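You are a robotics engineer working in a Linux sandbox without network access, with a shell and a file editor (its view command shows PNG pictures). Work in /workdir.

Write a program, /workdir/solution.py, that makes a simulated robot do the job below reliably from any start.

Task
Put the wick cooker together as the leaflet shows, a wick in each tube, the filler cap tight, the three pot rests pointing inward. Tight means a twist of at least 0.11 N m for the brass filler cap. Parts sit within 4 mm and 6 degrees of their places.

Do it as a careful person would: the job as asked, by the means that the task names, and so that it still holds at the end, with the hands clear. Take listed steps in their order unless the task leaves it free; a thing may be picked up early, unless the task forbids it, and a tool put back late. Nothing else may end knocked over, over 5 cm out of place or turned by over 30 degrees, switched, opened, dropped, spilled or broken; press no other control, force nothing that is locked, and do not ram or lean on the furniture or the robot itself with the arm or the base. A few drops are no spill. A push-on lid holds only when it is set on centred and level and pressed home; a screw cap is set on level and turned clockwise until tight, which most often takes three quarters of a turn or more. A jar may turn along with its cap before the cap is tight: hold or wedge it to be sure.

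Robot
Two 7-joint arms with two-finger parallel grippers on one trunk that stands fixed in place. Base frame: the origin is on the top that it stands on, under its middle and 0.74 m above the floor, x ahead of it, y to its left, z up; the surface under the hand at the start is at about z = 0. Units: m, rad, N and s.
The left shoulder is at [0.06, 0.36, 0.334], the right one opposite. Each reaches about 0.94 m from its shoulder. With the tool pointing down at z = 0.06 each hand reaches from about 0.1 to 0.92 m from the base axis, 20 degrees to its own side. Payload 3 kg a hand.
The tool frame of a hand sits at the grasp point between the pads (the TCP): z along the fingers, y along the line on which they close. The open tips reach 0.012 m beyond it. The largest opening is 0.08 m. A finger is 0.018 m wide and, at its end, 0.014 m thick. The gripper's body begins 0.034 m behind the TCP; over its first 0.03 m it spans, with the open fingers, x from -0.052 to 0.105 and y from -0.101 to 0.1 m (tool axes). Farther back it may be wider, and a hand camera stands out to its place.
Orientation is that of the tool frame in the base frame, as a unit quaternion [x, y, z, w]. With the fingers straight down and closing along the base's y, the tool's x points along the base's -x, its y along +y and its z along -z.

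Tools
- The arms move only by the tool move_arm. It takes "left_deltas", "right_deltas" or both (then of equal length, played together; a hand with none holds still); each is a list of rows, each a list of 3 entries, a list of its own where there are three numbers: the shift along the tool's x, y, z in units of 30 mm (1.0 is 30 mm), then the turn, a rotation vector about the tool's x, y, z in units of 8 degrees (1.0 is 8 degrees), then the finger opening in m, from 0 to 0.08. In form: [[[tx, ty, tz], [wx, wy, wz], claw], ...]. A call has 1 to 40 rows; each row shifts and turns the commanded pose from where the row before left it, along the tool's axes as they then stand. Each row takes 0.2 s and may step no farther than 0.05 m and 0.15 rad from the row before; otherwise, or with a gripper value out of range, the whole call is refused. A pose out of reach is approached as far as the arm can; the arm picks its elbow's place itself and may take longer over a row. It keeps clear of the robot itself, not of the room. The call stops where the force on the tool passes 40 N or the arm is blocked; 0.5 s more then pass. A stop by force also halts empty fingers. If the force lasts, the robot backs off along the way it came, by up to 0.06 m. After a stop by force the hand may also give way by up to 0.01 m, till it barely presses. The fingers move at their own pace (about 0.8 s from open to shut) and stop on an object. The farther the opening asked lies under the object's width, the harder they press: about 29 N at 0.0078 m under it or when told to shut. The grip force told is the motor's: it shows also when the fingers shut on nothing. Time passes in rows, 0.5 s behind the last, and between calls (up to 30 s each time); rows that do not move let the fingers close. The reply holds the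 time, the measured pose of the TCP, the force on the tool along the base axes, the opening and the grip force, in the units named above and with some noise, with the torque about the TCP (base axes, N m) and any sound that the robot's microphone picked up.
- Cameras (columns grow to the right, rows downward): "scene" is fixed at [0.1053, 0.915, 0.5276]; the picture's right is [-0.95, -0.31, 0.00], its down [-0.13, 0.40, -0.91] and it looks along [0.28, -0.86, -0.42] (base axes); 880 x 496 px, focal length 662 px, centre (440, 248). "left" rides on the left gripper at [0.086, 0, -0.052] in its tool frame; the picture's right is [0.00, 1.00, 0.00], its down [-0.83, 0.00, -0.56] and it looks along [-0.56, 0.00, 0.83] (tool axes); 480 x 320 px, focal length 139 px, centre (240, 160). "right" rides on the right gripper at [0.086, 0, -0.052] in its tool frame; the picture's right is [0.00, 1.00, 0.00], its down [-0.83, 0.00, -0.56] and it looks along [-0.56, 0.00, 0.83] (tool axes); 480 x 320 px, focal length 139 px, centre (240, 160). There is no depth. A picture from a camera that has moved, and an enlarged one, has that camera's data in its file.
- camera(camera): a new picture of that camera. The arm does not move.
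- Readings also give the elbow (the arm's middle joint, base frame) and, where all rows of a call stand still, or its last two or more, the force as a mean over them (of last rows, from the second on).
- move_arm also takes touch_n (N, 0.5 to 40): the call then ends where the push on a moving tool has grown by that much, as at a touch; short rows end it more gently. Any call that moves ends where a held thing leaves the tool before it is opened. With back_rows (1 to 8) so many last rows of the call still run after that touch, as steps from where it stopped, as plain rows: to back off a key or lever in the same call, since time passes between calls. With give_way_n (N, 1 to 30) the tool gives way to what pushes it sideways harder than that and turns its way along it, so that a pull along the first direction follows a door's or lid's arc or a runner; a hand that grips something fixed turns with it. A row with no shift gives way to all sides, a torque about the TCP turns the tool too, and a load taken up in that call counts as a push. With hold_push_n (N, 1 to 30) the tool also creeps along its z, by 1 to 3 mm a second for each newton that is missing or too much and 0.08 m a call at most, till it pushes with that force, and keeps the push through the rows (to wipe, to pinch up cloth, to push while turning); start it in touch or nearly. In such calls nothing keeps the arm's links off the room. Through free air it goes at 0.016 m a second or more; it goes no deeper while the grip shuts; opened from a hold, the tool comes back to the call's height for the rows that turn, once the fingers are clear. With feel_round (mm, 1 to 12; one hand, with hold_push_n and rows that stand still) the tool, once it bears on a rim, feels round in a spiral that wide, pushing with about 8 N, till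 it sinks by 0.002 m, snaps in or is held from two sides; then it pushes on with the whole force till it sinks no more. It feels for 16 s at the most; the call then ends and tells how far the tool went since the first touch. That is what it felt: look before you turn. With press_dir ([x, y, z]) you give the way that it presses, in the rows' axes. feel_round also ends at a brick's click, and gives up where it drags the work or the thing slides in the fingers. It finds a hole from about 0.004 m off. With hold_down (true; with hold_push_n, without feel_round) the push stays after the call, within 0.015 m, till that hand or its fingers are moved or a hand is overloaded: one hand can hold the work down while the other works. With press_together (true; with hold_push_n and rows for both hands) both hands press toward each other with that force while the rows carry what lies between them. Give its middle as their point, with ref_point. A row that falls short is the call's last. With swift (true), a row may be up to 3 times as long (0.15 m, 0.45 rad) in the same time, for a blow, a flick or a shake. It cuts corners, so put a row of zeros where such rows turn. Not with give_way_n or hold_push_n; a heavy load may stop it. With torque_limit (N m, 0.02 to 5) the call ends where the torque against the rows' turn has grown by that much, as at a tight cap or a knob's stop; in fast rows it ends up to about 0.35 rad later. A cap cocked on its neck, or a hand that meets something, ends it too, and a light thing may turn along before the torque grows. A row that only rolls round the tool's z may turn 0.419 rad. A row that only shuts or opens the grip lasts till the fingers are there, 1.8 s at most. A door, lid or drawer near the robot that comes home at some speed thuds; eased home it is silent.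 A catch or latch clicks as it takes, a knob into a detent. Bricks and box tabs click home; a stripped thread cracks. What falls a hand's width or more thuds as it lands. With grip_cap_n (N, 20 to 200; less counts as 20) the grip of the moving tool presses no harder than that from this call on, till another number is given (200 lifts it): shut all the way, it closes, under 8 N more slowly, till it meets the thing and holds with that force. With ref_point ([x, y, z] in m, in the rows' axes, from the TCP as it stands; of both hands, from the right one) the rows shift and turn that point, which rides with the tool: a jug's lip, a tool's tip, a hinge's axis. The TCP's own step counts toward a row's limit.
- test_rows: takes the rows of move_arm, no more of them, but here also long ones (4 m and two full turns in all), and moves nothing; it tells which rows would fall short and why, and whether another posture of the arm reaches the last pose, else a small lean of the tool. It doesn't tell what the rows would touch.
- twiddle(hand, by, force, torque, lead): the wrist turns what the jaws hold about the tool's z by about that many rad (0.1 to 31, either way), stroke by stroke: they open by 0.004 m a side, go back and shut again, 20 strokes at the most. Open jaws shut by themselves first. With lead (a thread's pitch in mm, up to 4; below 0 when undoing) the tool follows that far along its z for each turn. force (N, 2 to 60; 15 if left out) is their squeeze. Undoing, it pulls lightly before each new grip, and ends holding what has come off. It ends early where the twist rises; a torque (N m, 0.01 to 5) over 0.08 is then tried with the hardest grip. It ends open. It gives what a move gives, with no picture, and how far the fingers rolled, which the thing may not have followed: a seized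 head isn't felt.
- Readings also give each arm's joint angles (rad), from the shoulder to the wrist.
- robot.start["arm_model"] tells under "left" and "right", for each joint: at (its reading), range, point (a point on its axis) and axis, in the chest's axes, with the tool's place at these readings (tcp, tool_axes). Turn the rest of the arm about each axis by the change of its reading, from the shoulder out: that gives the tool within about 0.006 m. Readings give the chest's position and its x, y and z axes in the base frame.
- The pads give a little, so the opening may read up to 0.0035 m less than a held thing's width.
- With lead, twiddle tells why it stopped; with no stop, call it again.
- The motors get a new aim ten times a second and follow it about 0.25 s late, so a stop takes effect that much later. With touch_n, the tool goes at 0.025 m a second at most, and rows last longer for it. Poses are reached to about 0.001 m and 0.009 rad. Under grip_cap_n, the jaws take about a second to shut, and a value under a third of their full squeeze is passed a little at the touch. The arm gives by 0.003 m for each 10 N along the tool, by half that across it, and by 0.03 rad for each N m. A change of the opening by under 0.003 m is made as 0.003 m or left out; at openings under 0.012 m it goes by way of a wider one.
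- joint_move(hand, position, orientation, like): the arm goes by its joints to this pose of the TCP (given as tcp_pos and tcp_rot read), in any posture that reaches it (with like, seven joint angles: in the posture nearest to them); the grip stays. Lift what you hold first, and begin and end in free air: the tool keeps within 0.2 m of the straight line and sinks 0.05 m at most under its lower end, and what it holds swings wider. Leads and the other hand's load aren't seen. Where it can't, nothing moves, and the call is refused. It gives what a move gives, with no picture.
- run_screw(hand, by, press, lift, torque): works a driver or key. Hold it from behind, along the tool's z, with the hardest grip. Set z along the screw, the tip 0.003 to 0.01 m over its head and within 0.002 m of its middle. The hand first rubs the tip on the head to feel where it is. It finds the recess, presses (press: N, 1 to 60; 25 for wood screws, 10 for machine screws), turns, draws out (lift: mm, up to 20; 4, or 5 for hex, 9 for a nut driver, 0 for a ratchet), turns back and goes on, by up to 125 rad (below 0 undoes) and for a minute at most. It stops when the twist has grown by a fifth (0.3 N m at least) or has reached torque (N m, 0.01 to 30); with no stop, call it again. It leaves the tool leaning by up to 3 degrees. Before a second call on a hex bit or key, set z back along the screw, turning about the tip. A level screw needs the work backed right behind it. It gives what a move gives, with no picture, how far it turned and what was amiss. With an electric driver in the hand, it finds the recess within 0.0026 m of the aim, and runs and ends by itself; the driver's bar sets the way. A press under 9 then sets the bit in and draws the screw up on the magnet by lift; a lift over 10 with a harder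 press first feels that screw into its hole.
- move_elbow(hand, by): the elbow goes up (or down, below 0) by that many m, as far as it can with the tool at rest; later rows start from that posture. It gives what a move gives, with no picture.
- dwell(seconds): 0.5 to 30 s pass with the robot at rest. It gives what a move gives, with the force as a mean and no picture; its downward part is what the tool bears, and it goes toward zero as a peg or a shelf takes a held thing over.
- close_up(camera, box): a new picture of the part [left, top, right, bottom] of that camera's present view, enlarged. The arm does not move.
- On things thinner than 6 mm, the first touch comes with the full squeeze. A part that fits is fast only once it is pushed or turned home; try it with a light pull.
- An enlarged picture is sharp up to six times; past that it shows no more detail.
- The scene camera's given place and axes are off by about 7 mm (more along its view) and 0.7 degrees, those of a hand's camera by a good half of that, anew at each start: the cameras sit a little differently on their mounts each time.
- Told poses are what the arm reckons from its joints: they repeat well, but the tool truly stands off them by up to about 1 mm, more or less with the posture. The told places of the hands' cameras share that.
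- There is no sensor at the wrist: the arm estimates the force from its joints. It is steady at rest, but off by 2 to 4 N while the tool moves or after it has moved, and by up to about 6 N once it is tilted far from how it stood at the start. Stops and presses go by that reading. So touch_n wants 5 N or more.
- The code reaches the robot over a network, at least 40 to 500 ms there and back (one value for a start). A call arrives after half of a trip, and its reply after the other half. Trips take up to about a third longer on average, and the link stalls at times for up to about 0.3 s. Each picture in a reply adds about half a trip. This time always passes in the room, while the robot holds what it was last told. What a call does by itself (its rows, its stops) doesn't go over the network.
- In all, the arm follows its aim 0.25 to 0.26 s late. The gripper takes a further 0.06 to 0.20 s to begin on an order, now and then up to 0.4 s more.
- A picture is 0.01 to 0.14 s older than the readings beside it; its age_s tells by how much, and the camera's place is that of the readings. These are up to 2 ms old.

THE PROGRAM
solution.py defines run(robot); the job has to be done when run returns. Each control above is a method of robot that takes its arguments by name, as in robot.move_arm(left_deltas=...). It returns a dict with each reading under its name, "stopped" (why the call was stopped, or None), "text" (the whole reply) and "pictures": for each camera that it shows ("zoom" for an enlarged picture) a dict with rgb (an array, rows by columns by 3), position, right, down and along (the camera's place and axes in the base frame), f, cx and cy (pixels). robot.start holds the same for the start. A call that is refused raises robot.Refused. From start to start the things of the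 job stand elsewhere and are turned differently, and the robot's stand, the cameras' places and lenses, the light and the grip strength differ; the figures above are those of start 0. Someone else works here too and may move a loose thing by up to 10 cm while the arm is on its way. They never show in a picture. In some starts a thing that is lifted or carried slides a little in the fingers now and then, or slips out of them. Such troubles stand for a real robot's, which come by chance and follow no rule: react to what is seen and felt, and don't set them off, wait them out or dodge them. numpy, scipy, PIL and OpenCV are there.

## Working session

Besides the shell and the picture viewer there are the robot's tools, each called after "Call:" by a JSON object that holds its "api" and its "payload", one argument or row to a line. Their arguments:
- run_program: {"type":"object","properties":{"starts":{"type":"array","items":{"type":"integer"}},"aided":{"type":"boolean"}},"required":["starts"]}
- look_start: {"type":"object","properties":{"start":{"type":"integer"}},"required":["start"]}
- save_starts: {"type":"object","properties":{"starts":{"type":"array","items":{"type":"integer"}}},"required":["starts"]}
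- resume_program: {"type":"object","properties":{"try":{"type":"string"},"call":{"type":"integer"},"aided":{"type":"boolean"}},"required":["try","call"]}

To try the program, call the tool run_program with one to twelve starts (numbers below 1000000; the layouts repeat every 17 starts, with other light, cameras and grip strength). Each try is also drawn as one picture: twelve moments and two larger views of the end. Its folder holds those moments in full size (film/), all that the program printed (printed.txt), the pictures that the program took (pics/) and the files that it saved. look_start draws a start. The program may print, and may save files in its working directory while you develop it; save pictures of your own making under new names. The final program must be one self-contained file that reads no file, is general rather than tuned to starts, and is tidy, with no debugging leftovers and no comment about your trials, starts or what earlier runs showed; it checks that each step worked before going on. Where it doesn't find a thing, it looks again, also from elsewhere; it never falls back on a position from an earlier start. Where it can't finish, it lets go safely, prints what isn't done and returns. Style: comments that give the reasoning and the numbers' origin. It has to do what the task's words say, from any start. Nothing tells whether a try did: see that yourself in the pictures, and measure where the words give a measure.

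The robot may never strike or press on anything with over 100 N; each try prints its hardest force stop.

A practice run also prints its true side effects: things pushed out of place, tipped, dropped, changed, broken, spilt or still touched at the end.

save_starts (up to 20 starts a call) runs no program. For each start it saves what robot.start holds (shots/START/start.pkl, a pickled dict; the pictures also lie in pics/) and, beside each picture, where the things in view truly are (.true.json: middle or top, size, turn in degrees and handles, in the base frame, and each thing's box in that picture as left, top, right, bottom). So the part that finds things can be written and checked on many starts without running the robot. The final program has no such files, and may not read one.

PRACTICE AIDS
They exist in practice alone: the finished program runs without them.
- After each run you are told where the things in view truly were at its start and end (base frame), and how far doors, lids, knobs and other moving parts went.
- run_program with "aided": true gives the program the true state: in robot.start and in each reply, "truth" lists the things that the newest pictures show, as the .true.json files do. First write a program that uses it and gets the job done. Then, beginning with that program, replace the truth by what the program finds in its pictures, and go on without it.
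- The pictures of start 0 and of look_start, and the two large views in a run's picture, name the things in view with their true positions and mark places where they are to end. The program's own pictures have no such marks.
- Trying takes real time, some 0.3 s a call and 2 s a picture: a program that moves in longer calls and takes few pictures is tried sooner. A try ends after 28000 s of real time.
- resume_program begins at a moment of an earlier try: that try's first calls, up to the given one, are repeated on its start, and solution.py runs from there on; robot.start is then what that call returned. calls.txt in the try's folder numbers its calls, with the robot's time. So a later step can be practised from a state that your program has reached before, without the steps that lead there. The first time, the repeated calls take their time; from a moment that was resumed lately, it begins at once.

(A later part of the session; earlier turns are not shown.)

```bash
cd /workdir && wc -l src/*.py && ls runs | tail -20
```

```text
   94 src/a_head.py
  200 src/b_arm.py
  166 src/c_parts.py
  208 src/d_see.py
  211 src/e_find.py
  243 src/f_room.py
  563 src/g_job.py
 1685 total
025_start1
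026_start1
027_start0
027_start1
027_start4
028_start4
029_start4
030_start0
031_start1
031_start2
031_start4
032_start3
032_start5
032_start6
033_start3
033_start4
033_start6
033_start7
034_start1
035_start2
```

```bash
cd /workdir && cat src/g_job.py
```

```text
# ----------------------------------------------------------------------------------------------
# The job
# ----------------------------------------------------------------------------------------------
Handling = namedtuple('Handling', 'name depth wall width opening release entry drop')
# depth: how far the fingertips reach down over the part. wall: the radius at which a part too wide
# for the jaws is pinched by its wall. width: what the jaws then read. opening, release: the jaws before
# and after. entry: the height over its seat at which the part first meets something. drop: the height
# at which it is let go; the shield's is what keeps the inner finger above the wide sleeve's rim.
HANDLING = {
    'cap': Handling('filler cap', .011, 0, .0259, .042, .04, .009, 0),
    'wick': Handling('wick', .02, 0, .0089, .024, .018, .043, .001),
    'narrow': Handling('narrow sleeve', .021, 0, .0573, .076, .066, .066, .001),
    'wide': Handling('wide sleeve', .016, .0484, .003, .02, .008, .085, .001),
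    'shield': Handling('wind shield', .0105, .0652, .003, .02, .008, .095, .014),
    'spreader': Handling('flame spreader', .012, 0, .0138, .03, .026, .008, .001),
    'rest': Handling('pot rest', .02, 0, .0052, .025, .016, .03, .001),
}
# A fallen part is taken aslant, and so set in aslant: it is held farther down, and let go higher up.
FALLEN = {
    'wick': HANDLING['wick']._replace(depth=.032, drop=.013),
    'narrow': HANDLING['narrow'],
    'rest': HANDLING['rest']._replace(depth=.045, width=.012, opening=.028, release=.018, drop=.015),
}
SLEEVES = ('narrow', 'wide', 'shield')
CAP_LOOSE, CAP_TIGHT = .061, .058  # the height of the cap's foot over the tank's
CAP_TORQUE = .2  # N m: well over the .11 that is asked for, and short of the .3 that turns the tank
CAP_JAWS = .034  # opened wider, the fingers would graze the tubes as they go round the cap
PROBES = np.array([[0, 0, -.15], [.08, 0, 0]])  # points of the tool by which two poses are compared
SEEN = .5  # the least share of an outline that counts as seeing the thing


class Step:
    """A step of the leaflet: a kind of part and its seat in the tank's frame."""

    def __init__(self, kind, seat):
        self.kind, self.seat, self.name = kind, seat, HANDLING[kind].name
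        self.how = None  # the handling of the part that was taken for it
        self.part, self.done = None, False  # the part that has been set there; whether it was seen to be right


def leaflet_steps():
    return ([Step('cap', Pose(NECK + CAP_LOOSE * UP))]
            + [Step('wick', Pose(tube + PLATE_TOP * UP)) for tube in TUBES]
            + [Step('narrow', Pose(PLATE_TOP * UP)), Step('wide', Pose(PLATE_TOP * UP)),
               Step('shield', Pose(TANK_TOP * UP)),
               Step('spreader', Pose((PLATE_TOP + .0845 - .008) * UP))]  # its spigot dips 8 mm into the narrow sleeve
            + [Step('rest', socket.shifted(TANK_TOP * UP)) for socket in SOCKETS])


def handling(part):
    return (FALLEN if part.lies() else HANDLING)[part.kind]


def spins(kind, fine=False):
    """The turns about its axis that make no difference to a part."""
    degrees = 360 if kind == 'rest' else 3 if fine else 15
    return [Pose(R=turn(UP * angle)) for angle in np.radians(np.arange(0, 360, degrees))]


def upper_side(part):
    """The angle about a lying part's axis at which its upper side is."""
    x, y, _ = UP @ part.pose.R
    return np.arctan2(y, x * (part.kind != 'rest'))


def end_for_end(part):
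    middle = Pose(part.shape.height / 2 * UP)
    return middle @ Pose(R=turn(np.pi * heading(upper_side(part)))) @ middle.inverse()


def grips(part, fine=False):
    """Ways to hold a part, as the tool's lean and its pose in the part's frame; fine ones are for tight spots."""
    how, side = handling(part), upper_side(part)
    depth = max(how.depth - .005, .007) if fine else how.depth
    if part.lies():  # the hand's leans at the part and at the seat add up to a right angle
        ways = [(side + np.pi * (lean > 0), lean) for lean in np.radians(np.outer(np.arange(44, 77, 8), [1, -1]).ravel())]
    else:
        leans = np.radians(sorted(np.arange(-48, 49, 8 if fine else 12), key=abs))
        ways = [(yaw, lean) for lean in leans for yaw in ((0, np.pi) if how.wall or part.kind == 'rest' else (0,))]
    for yaw, lean in ways:
        # The middle of the pads, such that a fingertip's lowest corner is at the wanted depth.
        R, cos, sin = tool_rotation(yaw, lean), np.cos(lean), abs(np.sin(lean))
        pads = (part.shape.height - depth + .007 * cos + .009 * sin) * UP + [0, how.wall, 0]
        if part.lies():  # and such that the fingertips stay just off what it lies on
            pads += max(.007 * sin + .009 * cos + .0005 - part.shape.flat, 0) * heading(side)
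        yield lean, Pose(pads - .005 * R[:, 2], R)


def way_out(part):
    """From a grip on the part to where the open fingers are clear of it."""
    return (part.shape.flat + .025) * UP if part.lies() else (handling(part).depth + .015) * part.pose.R[:, 2]


def framing(part, margin=.012):
    return around(part.pose, part.shape.radius + margin, -margin / 2, part.shape.height + margin / 2)


def retry(times, action, *arguments):
    for attempt in range(times):
        try:
            return action(*arguments)
        except Trouble as trouble:
            if attempt == times - 1:
                raise
            print('Trying again: %s.' % trouble)


class Job:
    def __init__(self, robot):
        self.arms = [Arm(robot, side) for side in ('right', 'left')]
        self.bench = Bench(self.arms)
        self.steps = leaflet_steps()
        self.failures = []  # an arm's side and a tool pose that it did not get to

    # Getting to know the place ----------------------------------------------------------------
    def get_ready(self):
        for arm in self.arms:
            arm.go(arm.aim.shifted(max(.34 - arm.aim.p[2], 0) * UP))
        self.find_board()
        for arm in self.arms:
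            retry(4, self.calibrate, arm)
        retry(3, self.find_tank)
        for patch in self.patches():
            if any(self.missing(kind) for kind in HANDLING):
                self.scan(patch)
        if not self.missing('rest'):
            self.bench.floor = TALLEST_LOOSE

    def find_board(self):
        bench, views = self.bench, []
        for x, lean in ((.42, -.4), (.5, -.6), (.36, -.1), (.46, -.2)):
            for arm in self.arms:
                with suppress(Trouble):
                    bench.travel(arm, Pose([x, .75 * arm.pivots[0][1], .34], tool_rotation(0, lean)))
                    view = arm.picture()
                    arm.cast = colour_cast(view)
                    views.append(view)
            if len({view.arm for view in views}) == 2:
                chart = Chart(views, [.35, 0], [.4, .8], .004)
                board, tank = next(guesses('board', chart, 1), None), next(guesses('tank', chart, 1), None)
                if board and tank:
                    bench.board, bench.tank = Fit(board, views, [.01, .01, 0, 0, 0, .03]).search(.01).pose(), tank
                    return
        raise Trouble('the board with the tank was not found')

    def calibrate(self, arm):
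        """A camera sits up to a centimetre off its told place; the tank's tubes serve to measure that."""
        tank = self.bench.tank
        views = self.bench.look(arm, framing(tank, .03), .22)
        mouths = sight_tubes(views[0], tank.pose.p) if views else []
        if len(mouths) < 6:
            self.guess_tank(arm)
            raise Trouble('the tubes could not be made out')
        tank.pose = Pose(np.r_[mouths.mean(0)[:2], BOARD_TOP])
        views = self.bench.look(arm, around(tank.pose, .06, TUBE_TOP, TUBE_TOP), .15, 5)
        arm.mount, tank.pose = solve_mount(views, tank.pose.p)

    def guess_tank(self, arm):
        tank = self.bench.tank
        views = self.bench.look(arm, framing(tank, .11), .3, 2)
        guess = next(guesses('tank', Chart(views, tank.pose.p, .25), 1), None) if views else None
        if not guess:
            raise Trouble('the tank was not found')
        self.bench.move_tank(Pose(guess.pose.p, tank.pose.R))

    def find_tank(self):
        """Find the tank and the way it is turned afresh, with a free hand."""
        bench = self.bench
        arm = min(self.arms, key=lambda arm: (bool(arm.load), np.linalg.norm(arm.tool.p - bench.tank.pose.p)))
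        views = bench.look(arm, framing(bench.tank), .22, 3)
        guess = next(guesses('tank', Chart(views, bench.tank.pose.p, .14), 1), None) if views else None
        fit = guess and turn_tank(guess, views, bench.mounted())
        if not fit or fit.support < SEEN:
            self.guess_tank(arm)
            raise Trouble('the tank could not be made out')
        bench.move_tank(fit.pose())

    def see_tank(self, views):
        """Measure the tank in new views: it stands loose, and any touch may have shifted it."""
        bench = self.bench
        fit = Fit(bench.tank, views, [.002, .002, .0002, 0, 0, .01], others=bench.things()).search(.002)
        if fit.support < SEEN:
            retry(3, self.find_tank)
            raise Trouble('the tank was not where it had been')
        bench.move_tank(fit.pose())

    def missing(self, kind):
        return sum(step.kind == kind for step in self.steps) - sum(part.kind == kind for part in self.bench.things())

    def patches(self):
        """Places to look at: the board's halves first, then its parts and surroundings more closely."""
        spots = [(-.03, -.24), (-.03, .25), (.03, -.22), (0, .2), (0, .42), (0, -.42), (0, 0)]
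        return [self.bench.board([x, y, 0]) for x, y in spots + [(-.2, y) for y in (-.2, .2, 0, -.42, .42)]]

    def scan(self, middle, radius=.22, fallen=None):
        """Look over a patch of the bench for whatever is missing; of the kind `fallen` also in odd places."""
        bench = self.bench
        arm = max(self.arms, key=lambda arm: (not arm.load, len(bench.viewpoints(arm, middle, .33)[0])))
        views = bench.look(arm, around(Pose(middle), radius, 0, .06), .33, 3)
        if len(views) < 2:
            return
        chart = Chart(views, middle, radius + .08)
        for kind in filter(self.missing, HANDLING):
            for guess in guesses(kind, chart, 12):
                taken = any(np.linalg.norm((guess.pose.p - thing.pose.p)[:2]) < (.1 if thing is bench.tank else .02)
                            for thing in bench.things())
                if self.missing(kind) and not taken:
                    fit = locate(guess, views, bench.things(), bench.ground)
                    if fit.support > (.65 if kind == 'rest' else SEEN):  # a rest's leg matches any upright edge
                        bench.parts.append(Part(kind, fit.pose()))
                        if kind in ('wick', 'rest'):  # their holders stay behind
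                            bench.holders = np.r_[bench.holders, around(Pose(fit.pose().p), .01, .015, .026)]
        if fallen and self.missing(fallen):
            self.find_fallen(fallen, chart)

    def find_fallen(self, kind, chart):
        """A part that has fallen may lie on its side, or stand on the tank or on what is mounted there."""
        bench, eyes = self.bench, [view.camera().p for view in chart.views]
        rough = list(lying_guesses(kind, chart, 6)) if kind in FALLEN else []
        if kind != 'rest':
            for base in BOARD_TOP + np.array([TANK_TOP, PLATE_TOP] + [TUBE_TOP, .131, .15] * (kind != 'wick')):
                rough += [guess for guess in guesses(kind, chart, 8, base)
                          if np.linalg.norm((guess.pose.p - bench.tank.pose.p)[:2]) < .11]
        known = np.array([thing.middle() for thing in bench.things() if thing.kind == kind] + [np.full(3, np.inf)])
        fits = [locate(guess, chart.views, bench.things(), bench.ground) for guess in rough
                if bench.hidden(guess.sketch(), eyes).mean() < .5
                and (guess.lies() or np.linalg.norm((known - guess.middle())[:, :2], axis=1).min() > .009)]
        fit = max(fits, key=lambda fit: fit.support, default=None)
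        if fit and fit.support > .7:  # the stripes of a cloth come close to that
            bench.parts.append(Part(kind, fit.pose()))

    def loose(self, kind):
        return [part for part in self.bench.things() if part.kind == kind and not part.seat]

    def choose(self, step):
        """A loose part for the step, with a plan to take it. What was lost from sight is searched for first."""
        bench, patches = self.bench, self.patches()
        for part in [part for part in bench.parts if part.kind == step.kind and part.lost]:
            bench.parts.remove(part)
            spot = part.middle() * [1, 1, 0]
            self.scan(spot, .15, step.kind)
            patches.sort(key=lambda patch: np.linalg.norm(patch - spot))
        for patch in patches:
            if not self.loose(step.kind):
                self.scan(patch, .18, step.kind)
        # The nearest part first, but one that lies low is easier to take when the others are gone.
        seat = bench.tank.pose(step.seat.p)
        for part in sorted(self.loose(step.kind), key=lambda part: np.linalg.norm(part.pose.p - seat)
                           + (part.lies() and part.middle()[2] < TANK_TOP)):
            with suppress(Trouble):
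                return part, *self.plan(part, step, self.arms)
        raise Trouble('no %s was found within reach' % step.name)

    # Planning ---------------------------------------------------------------------------------
    def easiest(self, arm, part, poses, opening, approach, sight):
        """Of these tool poses at a part, the one with the most room and the best view, and its cost."""
        bench, clearance = self.bench, Clearance(self.bench, arm, opening, part)
        joints, room = arm.postures([pose.shifted(share * approach) for share in (0, .5, 1) for pose in poses])
        joints, room = joints.reshape(3, -1, 7), room.reshape(3, -1).min(0)
        # Cloths lie beyond the board's ends, so the hand had better stay low over the board only.
        hull = np.array([bench.board.inverse()(pose(corners(np.r_[BODY, clearance.fingers]))) for pose in poses])
        overhang = np.max(ramp(np.abs(hull[..., 1]), BOARD_HALF[1], .46) * ramp(hull[..., 2], .13, 0), 1)
        hidden = bench.hidden(sight, [pose(arm.eye.p) for pose in poses], part)
        costs = np.where(room > .05, .1 / np.maximum(room, .05) + 2 * overhang + 2 * hidden, np.inf)
        for side, failed in self.failures:
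            if side == arm.side:
                costs += [4 * np.exp(-np.sum((pose(PROBES) - failed(PROBES))**2) / .08**2) for pose in poses]
        best, least = None, np.inf
        for index in np.argsort(costs):
            if costs[index] < least and clearance.gaps(joints[:1, index]).min() > -.001:
                fingers, body = clearance.gaps(joints[:, index]).min(0)
                cost = costs[index] + 2 * np.exp(-fingers / .002) + 3 * np.exp(-body / .008)
< truncated lines 273-277 >
..., fine):
        alike = spins(part.kind, fine)
        if part.lies():
            alike = [Pose()] + [end_for_end(part)] * (part.kind != 'rest')
        poses = [part.pose @ change @ grip for change in alike]
        return self.easiest(arm, part, poses, handling(part).opening, way_out(part) + .04 * UP, part.sketch())

    def at_seat(self, arm, step, how, grip):
        placed = Part(step.kind, self.bench.tank.pose @ step.seat.shifted(how.drop * UP))
        poses = [placed.pose @ spin @ grip for spin in spins(step.kind)]
        mouth = around(placed.pose, .004, *2 * [how.entry - how.drop + .002])
        return self.easiest(arm, placed, poses, how.release, (self.clear_height(step) + .005) * UP, mouth)

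    def clear_height(self, step):
        """How high over its seat a part passes over all that is on the tank."""
        tops = [part.seat.p[2] + part.shape.height for part in self.bench.mounted()]
        return max(tops + [TUBE_TOP]) + .012 - step.seat.p[2]

    def plan(self, part, step, arms):
        """The arm and the grip that suit both the part's place and its seat, and the tool's pose at the part."""
        best, least = None, np.inf
        for fine in (False, True):
            for (lean, grip), arm in product(grips(part, fine), arms):
                cost = 2.5 * abs(lean) + 1.5 * np.linalg.norm((part.pose.p - arm.pivots[0])[:2]) + .5 * fine
                if cost < least:
                    pose, at_part = self.at_part(arm, part, grip, fine)
                    cost += at_part
                if cost < least:
                    cost += self.at_seat(arm, step, handling(part), grip)[1]
                if cost < least:
                    best, least = (arm, pose), cost
            if least < 6:  # more means a gap of a few millimetres, or a pose that has failed before
                break
        if not best:
            raise Trouble('the %s cannot be reached' % step.name)
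        if best[1].R[:, 2] @ part.pose.R[:, 2] > 0:  # a lying part's top is the end that it is taken by
            part.pose = part.pose @ end_for_end(part)
        return best

    @contextmanager
    def attempt(self, arm, pose):
        """Remember a pose that the arm could not get to, so that the next plan differs."""
        try:
            yield
        except Trouble:
            self.failures.append((arm.side, pose))
            raise

    # Handling ---------------------------------------------------------------------------------
    def confirm(self, part, views):
        """Measure a loose part again. If the newest view does not bear it out, it has been moved."""
        things, before = self.bench.things(), part.pose
        fit = locate(part, views, things, self.bench.ground, .003)
        part.pose = fit.pose()
        if part.kind != 'rest':  # keep the grip's side, whatever turn about its axis the fit gave the part
            part.pose = Pose(part.pose.p, before.R @ turn(swing(before.R.T @ fit.pose().R[:, 2])))
        newest = Fit(part, views[-1:], [.001] * 3 + [.02] * 3, others=things).descend(np.zeros(6), .0015)
        if min(fit.support, newest.support) < SEEN:
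            part.lost = True
            raise Trouble('the %s is not where it was' % HANDLING[part.kind].name)

    def pick(self, step):
        bench = self.bench
        part, arm, grasp = self.choose(step)
        views = bench.look(arm, framing(part), .13 + part.shape.radius, 1, part, [grasp(arm.eye.p)])
        if views:
            self.confirm(part, views)
            arm, grasp = self.plan(part, step, [arm])
        how, grip, out = handling(part), part.pose.inverse() @ grasp, way_out(part)
        arm.set_jaw(how.opening)
        with self.attempt(arm, grasp):
            bench.travel(arm, grasp.shifted(out))
        views.append(arm.picture(framing(part)))
        self.confirm(part, views)
        grasp = part.pose @ grip
        arm.go(grasp.shifted(out))
        try:
            with self.attempt(arm, grasp):
                deeper = .003 * part.lies()  # the fingertips feel for what it lies on
                short = arm.probe(grasp.shifted(-deeper * UP))
                if short > .003 + 1.5 * deeper:
                    raise Trouble('the fingers met something on the way to the %s' % how.name)
                if deeper and short > .001:
                    arm.go(Pose(arm.tool.p + .0005 * UP, arm.aim.R))
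            self.confirm(part, views + [arm.picture(framing(part))])
            if abs(arm.set_jaw(0) - how.width) > .0016:
                raise Trouble('the jaws read %.4f m on the %s' % (arm.width, how.name))
        except Trouble:
            part.lost = True
            arm.set_jaw(how.opening)
            arm.go(arm.aim.shifted(out), .01)
            raise
        arm.load, arm.hold = part, self.centred(arm.tool.inverse() @ part.pose, grip.inverse())
        arm.source, arm.grip, step.how = part.pose, arm.width, how
        arm.go(arm.aim.shifted(.04 * UP), .008)
        return arm

    @staticmethod
    def centred(hold, planned):
        """Closing pads move a part to the middle between them and set it square to their faces."""
        anchor = planned.inverse().p
        spin = rotvec_of(hold.R @ planned.R.T)[1]
        R = turn([0, spin, 0]) @ planned.R
        return Pose(hold(anchor) * [1, 0, 1] - R @ anchor, R)

    def measure_load(self, arm):
        """See how the part now sits in the fingers. It can sag or swing there, but it hardly moves sideways."""
        part, jaws = arm.load, arm.tool.R[:, 1]
        level = unit(np.cross(jaws, UP))
        frame = Pose(arm.tool.p, np.c_[level, jaws, np.cross(level, jaws)])
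        slack = np.array([.0003, .0003, .003, .015, .06, .02])
        part.pose = arm.tool @ arm.hold
        if part.kind == 'rest' and abs(jaws @ part.pose.R[:, 1]) > .9:
            views = [arm.picture(np.array([end - 1.3 * way, end + 1.3 * way]))
                     for end, way in rest_ends(part, arm.tool(arm.eye.p))]
            part.pose = rest_by_ends(part, views, slack, frame)
            slack *= [0, 1, 0, 1, 0, 1]
        else:
            views = [arm.picture(framing(part, .008))]
            if part.kind in ('wick', 'rest'):  # the far end of a long part tells most about its swing
                views.append(arm.picture(around(part.pose, .02, -.02, .02)))
        fit = Fit(part, views, slack, frame, self.bench.things()).search(.003)
        if fit.support < SEEN:
            raise Trouble('the %s cannot be made out in the fingers' % HANDLING[part.kind].name)
        arm.hold = arm.tool.inverse() @ fit.pose()

    def line_up(self, arm, step, seat):
        """Bring the load to this pose in the tank's frame, with both measured by the same camera."""
        tank = self.bench.tank
        for _ in range(3):
            self.measure_load(arm)
            views = [arm.picture(framing(tank, .004))]
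            if step.kind in ('cap', 'wick', 'rest'):
                views.append(arm.picture(around(tank.pose @ step.seat, .03, 0, step.how.entry)))
            self.see_tank(views)
            goal = tank.pose @ seat @ arm.hold.inverse()
            mend = arm.aim.inverse() @ goal
            arm.go(goal, .005)
            if np.linalg.norm(mend.p) < .003 and np.linalg.norm(rotvec_of(mend.R)) < .03:
                return

    def beside_socket(self, arm, step):
        """A rest stands as high beside its socket as in it, but there its leg shows down to the foot."""
        pose, inside = arm.tool @ arm.hold, step.how.entry - step.how.drop
        view = arm.picture(around(pose, .02, -.01, .06))
        facing = np.clip(pose.inverse()(view.camera().p), [-.006, -.0025, 0], [.006, .0025, 0])
        end = strip_end(view, pose(facing + (inside + .02) * UP), pose(facing - .015 * UP))
        return end is not None and pose.inverse()(end)[2] < inside / 3

    def insert(self, arm, step, seat):
        """From high over the seat, lower the load till it may be let go."""
        how, high, low = step.how, self.clear_height(step), step.how.entry + .01

        def level(height):
            goal = self.bench.tank.pose @ seat.shifted(height * UP) @ arm.hold.inverse()
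            return arm.aim.shifted((goal.p - arm.aim.p) * UP)

        self.line_up(arm, step, seat.shifted(high * UP))
        if high > low + .03:
            arm.go(level(low), .005, touch_n=10.)
            self.line_up(arm, step, seat.shifted(low * UP))
        short = arm.probe(level(how.drop))
        if .003 < short < how.entry - how.drop + .004 and step.kind not in SLEEVES:
            arm.feel_round()
            short = arm.probe(level(how.drop))
        if short > .003 or step.kind == 'rest' and self.beside_socket(arm, step):
            arm.go(level(high), .008)
            raise Trouble('the %s did not go into its seat' % how.name)

    def place(self, arm, step):
        bench, part, how = self.bench, arm.load, step.how
        bench.take_turn(arm)
        pose, _ = self.at_seat(arm, step, how, arm.hold.inverse())
        if not pose:
            raise Trouble('the seat of the %s cannot be reached' % how.name)
        seat = Pose(step.seat.p, (bench.tank.pose.inverse() @ pose @ arm.hold).R)
        bench.travel(arm, pose.shifted((self.clear_height(step) - how.drop) * UP))
        with suppress(Slip):  # what slips out right over its seat may well drop into it
            self.insert(arm, step, seat)
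        arm.set_jaw(how.release)
        arm.load, step.part = None, part
        part.seat, part.pose, part.lost = seat, bench.tank.pose @ seat, False
        under_arm = step.kind == 'rest' and how is FALLEN['rest']
        arm.go(arm.aim.shifted((how.depth + .025) * (-arm.aim.R[:, 2] if under_arm else UP)), .008)

    def put_back(self, arm):
        """Set the part in the fingers down where it came from."""
        part, home = arm.load, arm.source @ arm.hold.inverse()
        self.bench.travel(arm, home.shifted(.04 * UP))
        if arm.probe(home) > .01:  # on the rim of its holder
            arm.feel_round()
            arm.probe(arm.aim.shifted((home.p - arm.aim.p) * UP))
        arm.set_jaw(HANDLING[part.kind].release)
        arm.load, part.pose = None, arm.source
        arm.go(arm.aim.shifted(.04 * UP), .008)

    def sits_right(self, part, views):
        """The task allows 4 mm and 6 degrees; a little of that is kept for the error of the measurement."""
        fit = Fit(part, views, [.001, .001, .003, .03, .03, .03], others=self.bench.things()).search(.003)
        off = part.pose.inverse() @ fit.pose()
        middle = part.shape.height / 2 * UP
        return fit.support > SEEN and np.linalg.norm(off(middle) - middle) < .0035 and off.R[2, 2] > np.cos(np.radians(5.5))

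    def check_seated(self, step, arm):
        """Look from where the hand is, and in doubt from elsewhere. A part that sits wrong counts as loose."""
        bench, part = self.bench, step.part
        if self.sits_right(part, [arm.picture(framing(part))]):
            return
        retry(3, self.find_tank)
        views = bench.look(arm, framing(part, .025), .14 + part.shape.radius, 3, part)
        if not self.sits_right(part, views):
            step.part, step.done, part.seat = None, False, None
            self.confirm(part, views)
            raise Trouble('the %s does not sit in its place' % step.name)

    def plan_strokes(self, cap):
        """The arm, the grip on the cap and the widest stroke for which the turning hand clears everything."""
        # The palm sweeps over the tubes, so the cap is taken near its top.
        grips = [Pose((cap.shape.height + .004) * UP, tool_rotation(yaw)) for yaw in -np.radians(np.arange(0, 360, 10))]
        options = []
        for arm in self.arms:
            joints, room = arm.postures([cap.pose @ grip.shifted((CAP_TIGHT - CAP_LOOSE) * UP) for grip in grips])
            free = (room > .1) & (Clearance(self.bench, arm, CAP_JAWS, cap).gaps(joints).min(1) > .001)
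            free &= np.abs(joints[:, 6] - arm.limits[6].mean()) < 2  # near the wrist's limits twiddle takes other ways
            for first in range(len(grips)):
                # 10 degrees are kept before a stroke, and 30 behind it for twiddle's trial of the torque.
                stroke = min(np.radians(10 * (np.argmin(np.roll(free, 1 - first)) - 5)), 2)
                merit = stroke + min(room[first], .4) - .1 * abs(joints[first, 6] - .3)
                options.append((merit, stroke, arm, grips[first]))
        _, stroke, arm, grip = max(options, key=lambda option: option[0])
        if stroke < .15:
            raise Trouble('there is no room to turn the filler cap')
        return arm, grip, stroke

    def tighten(self, cap):
        """Turn the cap till the torque has been reached twice running, and see that it has sunk home."""
        bench = self.bench
        arm, grip, stroke = self.plan_strokes(cap)
        bench.take_turn(arm)
        arm.set_jaw(CAP_JAWS)
        bench.travel(arm, cap.pose @ grip.shifted(.03 * UP))
        self.see_tank([arm.picture(framing(bench.tank))])
        arm.go(cap.pose @ grip.shifted(.03 * UP))
        if arm.probe(cap.pose @ grip) > .003:
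            raise Trouble('the fingers met something on the way to the filler cap')
        turned = proofs = 0
        while proofs < 2 and turned < 20:  # the thread has two turns
            sunk = min(turned / (4 * np.pi), 1) * (CAP_LOOSE - CAP_TIGHT)
            arm.go(cap.pose @ grip.shifted(-sunk * UP))
            rolled, tight = arm.twiddle(stroke, CAP_TORQUE)
            turned, proofs = turned + rolled, proofs + 1 if tight else 0
        arm.go(arm.aim.shifted(.04 * UP), .008)
        cap.seat = Pose(NECK + CAP_TIGHT * UP, cap.seat.R)
        bench.move_tank(bench.tank.pose)
        views = bench.look(arm, framing(cap, .05), .16, 2, cap)
        self.see_tank(views)
        fit = Fit(cap, views, [.0005, .0005, .002, .02, .02, 0], others=bench.things()).search(.003)
        if proofs < 2 or fit.support < SEEN or fit.change[2] > (CAP_LOOSE - CAP_TIGHT) / 2:
            raise Trouble('the filler cap is not screwed home')

    def mount(self, step):
        """Do a step, from wherever the last attempt left off."""
        arm = next((arm for arm in self.arms if arm.load), None)
        if not step.part:
            arm = arm or self.pick(step)
            self.place(arm, step)
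            self.check_seated(step, arm)
        if step.kind == 'cap':
            self.tighten(step.part)
        step.done = True


def run(robot):
    job = Job(robot)
    try:
        job.get_ready()
        for step in job.steps:
            retry(8, job.mount, step)
        print('The cooker is put together.')
    except Trouble as trouble:
        left = ', '.join(step.name for step in job.steps if not step.done)
        print('Giving up: %s. Not mounted: %s.' % (trouble, left))
    for arm in job.arms:
        with suppress(Trouble):
            if arm.load:
                retry(2, job.put_back, arm)
            job.bench.park(arm)
```

```bash
cd /workdir && cat src/a_head.py src/b_arm.py
```

```text
"""Puts the wick cooker together."""
from collections import namedtuple
from contextlib import contextmanager, suppress
from itertools import product

import cv2
import numpy as np
from scipy.optimize import least_squares
from scipy.spatial.transform import Rotation

UP = np.array([0., 0., 1.])
OPEN = .08


class Trouble(Exception):
    """A step went wrong in a way that a new look and another attempt may mend."""


class Stop(Trouble):
    """The robot ended a move early."""


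class Slip(Trouble):
    """What the fingers held has left them."""


class Refusal(Trouble):
    """The robot would not begin a move."""


# ----------------------------------------------------------------------------------------------
# Geometry
# ----------------------------------------------------------------------------------------------
def unit(v):
    return v / np.maximum(np.linalg.norm(v, axis=-1, keepdims=True), 1e-12)


def ramp(value, zero, one):
    return np.clip((value - zero) / (one - zero), 0, 1)


def wrap(angle):
    return (angle + np.pi) % (2 * np.pi) - np.pi


def turn(rotvec):
    return Rotation.from_rotvec(rotvec).as_matrix()


def rotvec_of(matrix):
    return Rotation.from_matrix(matrix).as_rotvec()


def swing(axis):
    """The rotation vector of the shortest turn from straight up to this axis."""
    side = np.cross(UP, axis)
    return unit(side) * np.arctan2(np.linalg.norm(side), axis[2])


def heading(angle):
    return np.stack([np.cos(angle), np.sin(angle), np.zeros_like(angle)], -1)


def circle(radius, count=48):
    return radius * heading(np.linspace(0, 2 * np.pi, count, endpoint=False))


def around(pose, radius, low, high):
    """Points on the two rims of a cylinder."""
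    return pose(np.r_[circle(radius, 12) + low * UP, circle(radius, 12) + high * UP])


def tool_rotation(yaw, lean=0.):
    """Fingers down with the camera looking towards `yaw`; a lean swings the fingers that way too."""
    return turn(UP * yaw) @ turn([0., -lean, 0.]) @ np.diag([-1., 1., -1.])


class Pose:
    """A place and three axes; called with points, it takes them from its own frame to the outer one."""

    def __init__(self, p=(0., 0., 0.), R=np.eye(3)):
        self.p, self.R = np.array(p, float), np.array(R, float)

    def __call__(self, points):
        return np.asarray(points) @ self.R.T + self.p

    def __matmul__(self, other):
        return Pose(self(other.p), self.R @ other.R)

    def inverse(self):
        return Pose(-self.p @ self.R, self.R.T)

    def shifted(self, by):
        return Pose(self.p + by, self.R)
# ----------------------------------------------------------------------------------------------
# Arms
# ----------------------------------------------------------------------------------------------
TOUCH = 6.  # N: just above what the force estimate errs by while the arm moves
# Balls that stand for an arm: 3 across the shoulder, 2 in the upper arm, 2 across the elbow, 3 in the
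# forearm, 3 in the plate on its inner side, 1 in the wrist.
ARM_RADII = np.repeat([.062, .065, .065, .065, .052, .062], [3, 2, 2, 3, 3, 1])


class Arm:
    """One arm: its kinematics, and moves to poses in the base frame.

    Rows count from the commanded pose, which the robot does not tell, so it is tracked here (`aim`).
    """

    def __init__(self, robot, side):
        self.robot, self.side = robot, side
        start = robot.start
        model = {key: np.array(value) for key, value in start['arm_model'][side].items()}
        chest = Pose(start['chest position'], np.array(start['chest axes']).T)
        self.model_joints, self.limits = model['at'], model['range']
        self.pivots, self.axes = chest(model['point']), unit(model['axis'] @ chest.R.T)
        self.model_tool = chest @ Pose(model['tcp'], Rotation.from_matrix(model['tool_axes'].T).as_matrix())
        self.read(start)
        self.aim = self.tool
        self.jaw = min(self.width, OPEN)
        self.load, self.hold = None, None  # the part in the fingers, and its pose in the tool frame
        self.source, self.grip = None, 0.  # where that part stood, and what the jaws read on it
        self.mount = np.zeros(6)  # the camera's true shift and turn against its told place
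        self.cast = np.zeros(3)
        self.eye = self.tool.inverse() @ camera_pose(start['pictures'][side])
        self.lens = View(start['pictures'][side], self)

    def read(self, reply):
        self.tool = Pose(reply[self.side + '_tcp_pos'], Rotation.from_quat(reply[self.side + '_tcp_rot']).as_matrix())
        self.width = reply[self.side + '_grip_width']
        self.joints = np.array(reply[self.side + '_joint angles'])

    def chain(self, joints):
        """For rows of joint angles: a point on each joint's axis, the axes, and the tool's place and axes."""
        R, shift = np.tile(np.eye(3), (len(joints), 1, 1)), np.zeros((len(joints), 3))
        pivots, axes = [], []
        for j in range(7):
            pivots.append(R @ self.pivots[j] + shift)
            axes.append(R @ self.axes[j])
            step = turn(axes[j] * (joints[:, j, None] - self.model_joints[j]))
            R, shift = step @ R, np.einsum('nij,nj->ni', step, shift - pivots[j]) + pivots[j]
        return np.stack(pivots, 1), np.stack(axes, 1), R @ self.model_tool.p + shift, R @ self.model_tool.R

    def postures(self, poses):
        """Joint angles for these tool poses, and the room (rad) that they leave; below 0 is out of reach.

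        A weak spring holds the third and fifth joints near 0, so that the elbow stands upright; only
        where the forearm would pass the trunk's mast, at the origin, is the elbow swung away from it.
        """
        goal_p, goal_R = np.array([pose.p for pose in poses]), np.array([pose.R for pose in poses])
        reach = goal_p - .2 * goal_R[:, :, 2] - self.pivots[0]
        joints = np.tile([0., 0., 0., 2.2, 0., 1.1, 0.], (len(poses), 1))
        joints[:, 0] = np.arctan2(reach[:, 1], reach[:, 0]) * self.axes[0, 2]
        way, mast = unit(reach * [1, 1, 0]), -self.pivots[0] * [1, 1, 0]
        aside = np.cross(way, mast)[:, 2]
        relaxed = np.zeros_like(joints)
        relaxed[:, 2] = np.sign(aside * self.axes[2, 2]) * ramp(np.abs(aside), .19, .09) * (way @ mast > 0)
        for step, stiffness in enumerate(np.geomspace(1e-2, 1e-6, 16)):
            pivots, axes, p, R = self.chain(joints)
            miss = np.c_[goal_p - p, .3 * rotvec_of(goal_R @ R.transpose(0, 2, 1))]
            if step == 0:
                joints[:, 6] += np.einsum('ni,ni->n', miss[:, 3:] / .3, axes[:, 6])
                continue
            J = np.concatenate([np.cross(axes, p[:, None] - pivots), .3 * axes], 2)
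            spring = stiffness * np.array([0, 0, 8, 0, 1, 0, 0])
            change = np.linalg.solve(J @ J.transpose(0, 2, 1) + np.diag(spring + stiffness / 4),
                                     J @ miss[:, :, None] + (spring * (relaxed - joints))[:, :, None])[:, :, 0]
            joints += change / np.maximum(1, np.abs(change).max(1, keepdims=True) / .5)
        middle = self.limits[6].mean()
        joints[:, 6] = middle + wrap(joints[:, 6] - middle)
        room = np.minimum(joints - self.limits[:, 0], self.limits[:, 1] - joints).min(1)
        # Keep off the stretched elbow and the twisted forearm, where small moves need large turns.
        room = np.minimum.reduce([room, joints[:, 3] - .7, 1.5 - np.abs(joints[:, 4]), 1.5 - np.abs(joints[:, 2])])
        return joints, np.where(np.linalg.norm(miss, axis=1) < .001, room, -1.)

    def poses(self, joints):
        return [Pose(p, R) for p, R in zip(*self.chain(joints)[2:])]

    def links(self, joints):
        """For rows of joint angles, the middles of balls (see ARM_RADII) that stand for the arm."""
        pivots, axes = self.chain(joints)[:2]
        mirror = self.axes[0, 2]

        def along(joint, *distances):
            return pivots[:, joint, None] + np.array(distances)[:, None] * axes[:, joint, None]

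        upper_arm = along(2, -.18 * mirror, -.06 * mirror)
        forearm = along(4, *mirror * np.array([-.36, -.27, -.18]))
        plate = along(4, *mirror * np.array([-.16, -.08, 0])) + .08 * mirror * axes[:, 5, None]
        return np.concatenate([along(1, -.07, 0, .07), upper_arm, along(3, -.055, .055), forearm, plate, along(4, 0)], 1)

    def call(self, control, **arguments):
        try:
            reply = getattr(self.robot, control)(**arguments)
        except self.robot.Refused as refusal:
            raise Refusal('the %s arm refused a move (%s)' % (self.side, refusal)) from None
        if self.side + '_tcp_pos' in reply:
            self.read(reply)
        if self.load and self.width < self.grip - .002:
            self.aim = self.tool
            self.load.pose, self.load.lost, self.load = self.tool @ self.hold, True, None
            raise Slip('a part slipped out of the %s hand' % self.side)
        return reply

    def arrive(self, reply, pose, gain):
        miss, twist = self.tool.p - pose.p, rotvec_of(pose.R.T @ self.tool.R)
        if reply['stopped'] or np.linalg.norm(miss) > .005 or np.linalg.norm(twist) > .04:
            self.aim = self.tool
            raise Stop('the %s arm stopped (%s)' % (self.side, reply['stopped'] or 'it fell short'))
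        self.aim = Pose(pose.p + gain * miss, pose.R @ turn(gain * twist))

    def swing_to(self, pose, joints):
        """Travel through free air by the joints, since long ways in rows let the elbow wander off.

        Joint moves keep a wider berth round the trunk than rows do; there, rows trace the same way.
        """
        try:
            reply = self.call('joint_move', hand=self.side, position=pose.p.tolist(), like=joints.tolist(),
                              orientation=Rotation.from_matrix(pose.R).as_quat().tolist())
        except Refusal:
            shares = (1 - np.cos(np.linspace(0, np.pi, 41)[1:-1, None])) / 2
            poses = self.poses(self.joints + shares * (joints - self.joints)) + [pose]
            if 'every row is in reach' not in self.call('test_rows', **self.rows(poses))['text']:
                raise
            reply = self.call('move_arm', **self.rows(poses))
        self.arrive(reply, pose, 0.)

    def rows(self, poses):
        steps = [before.inverse() @ after for before, after in zip([self.aim] + poses, poses)]
        return {self.side + '_deltas': [[(step.p / .03).tolist(), (rotvec_of(step.R) / np.radians(8)).tolist(),
                                         float(self.jaw)] for step in steps]}

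    def go(self, pose, step=.02, **options):
        """Move in a straight line, `step` metres a row."""
        first, spin = self.aim, rotvec_of(self.aim.R.T @ pose.R)
        length = np.linalg.norm(pose.p - first.p)

        def on_the_way(share):
            return Pose(first.p + share * (pose.p - first.p), first.R @ turn(share * spin))

        steps = np.ones(int(np.ceil(max(length / step, np.linalg.norm(spin) / .1, 1))))
        if len(steps) > 1:
            steps = np.r_[.4, steps, .4]  # a gentle start and end
        poses = [on_the_way(share) for share in np.cumsum(steps) / steps.sum()]
        try:
            for part in (poses[index:index + 40] for index in range(0, len(poses), 40)):
                # Joint friction leaves a random miss of up to 1 mm; only a lasting one is a drift of the aim.
                self.arrive(self.call('move_arm', **self.rows(part), **options), part[-1], .3 if length > .02 else 0.)
        except Stop:
            if 'touch_n' in options and length > 0:  # a touch leaves the aim on the line, level with the tool
                self.aim = on_the_way(np.dot(self.tool.p - first.p, pose.p - first.p) / length**2)
            raise

    def probe(self, pose):
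        """Go slowly until something is touched; returns how much of the way was left."""
        with suppress(Stop):
            self.go(pose, .005, touch_n=TOUCH)
        return np.linalg.norm(self.tool.p - pose.p)

    def feel_round(self):
        """Let the robot feel in a small spiral for the hole whose rim the load bears on."""
        self.call('move_arm', **self.rows([self.aim] * 2), hold_push_n=TOUCH, feel_round=3,
                  press_dir=(-UP @ self.aim.R).tolist())
        self.aim = self.tool

    def twiddle(self, angle, torque):
        """Turn a screw cap on by one stroke; returns how far the fingers rolled and whether the torque was reached."""
        reply = self.call('twiddle', hand=self.side, by=float(angle), force=15, torque=torque, lead=1.5)
        self.aim = self.tool
        if reply['stopped'] and 'twist' not in reply['stopped']:
            raise Stop('the %s arm stopped (%s)' % (self.side, reply['stopped']))
        return reply['fingers rolled'], bool(reply['stopped'])

    def set_jaw(self, opening):
        self.jaw = opening
        self.go(self.aim)
        return self.width

    def picture(self, points=None):
        """A view from where the hand is, enlarged as far as these points allow."""
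        size, share = np.array(self.lens.logs.shape[1::-1]), 1.
        if points is not None:
            at = self.lens.pixels(self.lens.tool(self.tool.inverse()(points)))
            at = np.clip(at, 0, size)
            share = max((np.ptp(at, axis=0) / size).max(), 1 / 6)  # past six times there is no more detail
        if share < .95:
            span = np.ceil(share * size).astype(int)
            corner = np.clip((at.min(0) + at.max(0) - span) / 2, 0, size - span).astype(int)
            picture = self.robot.close_up(camera=self.side, box=np.r_[corner, corner + span].tolist())['pictures']['zoom']
        else:
            picture = self.robot.camera(camera=self.side)['pictures'][self.side]
        view = View(picture, self)
        self.tool = view.tool
        return view
```

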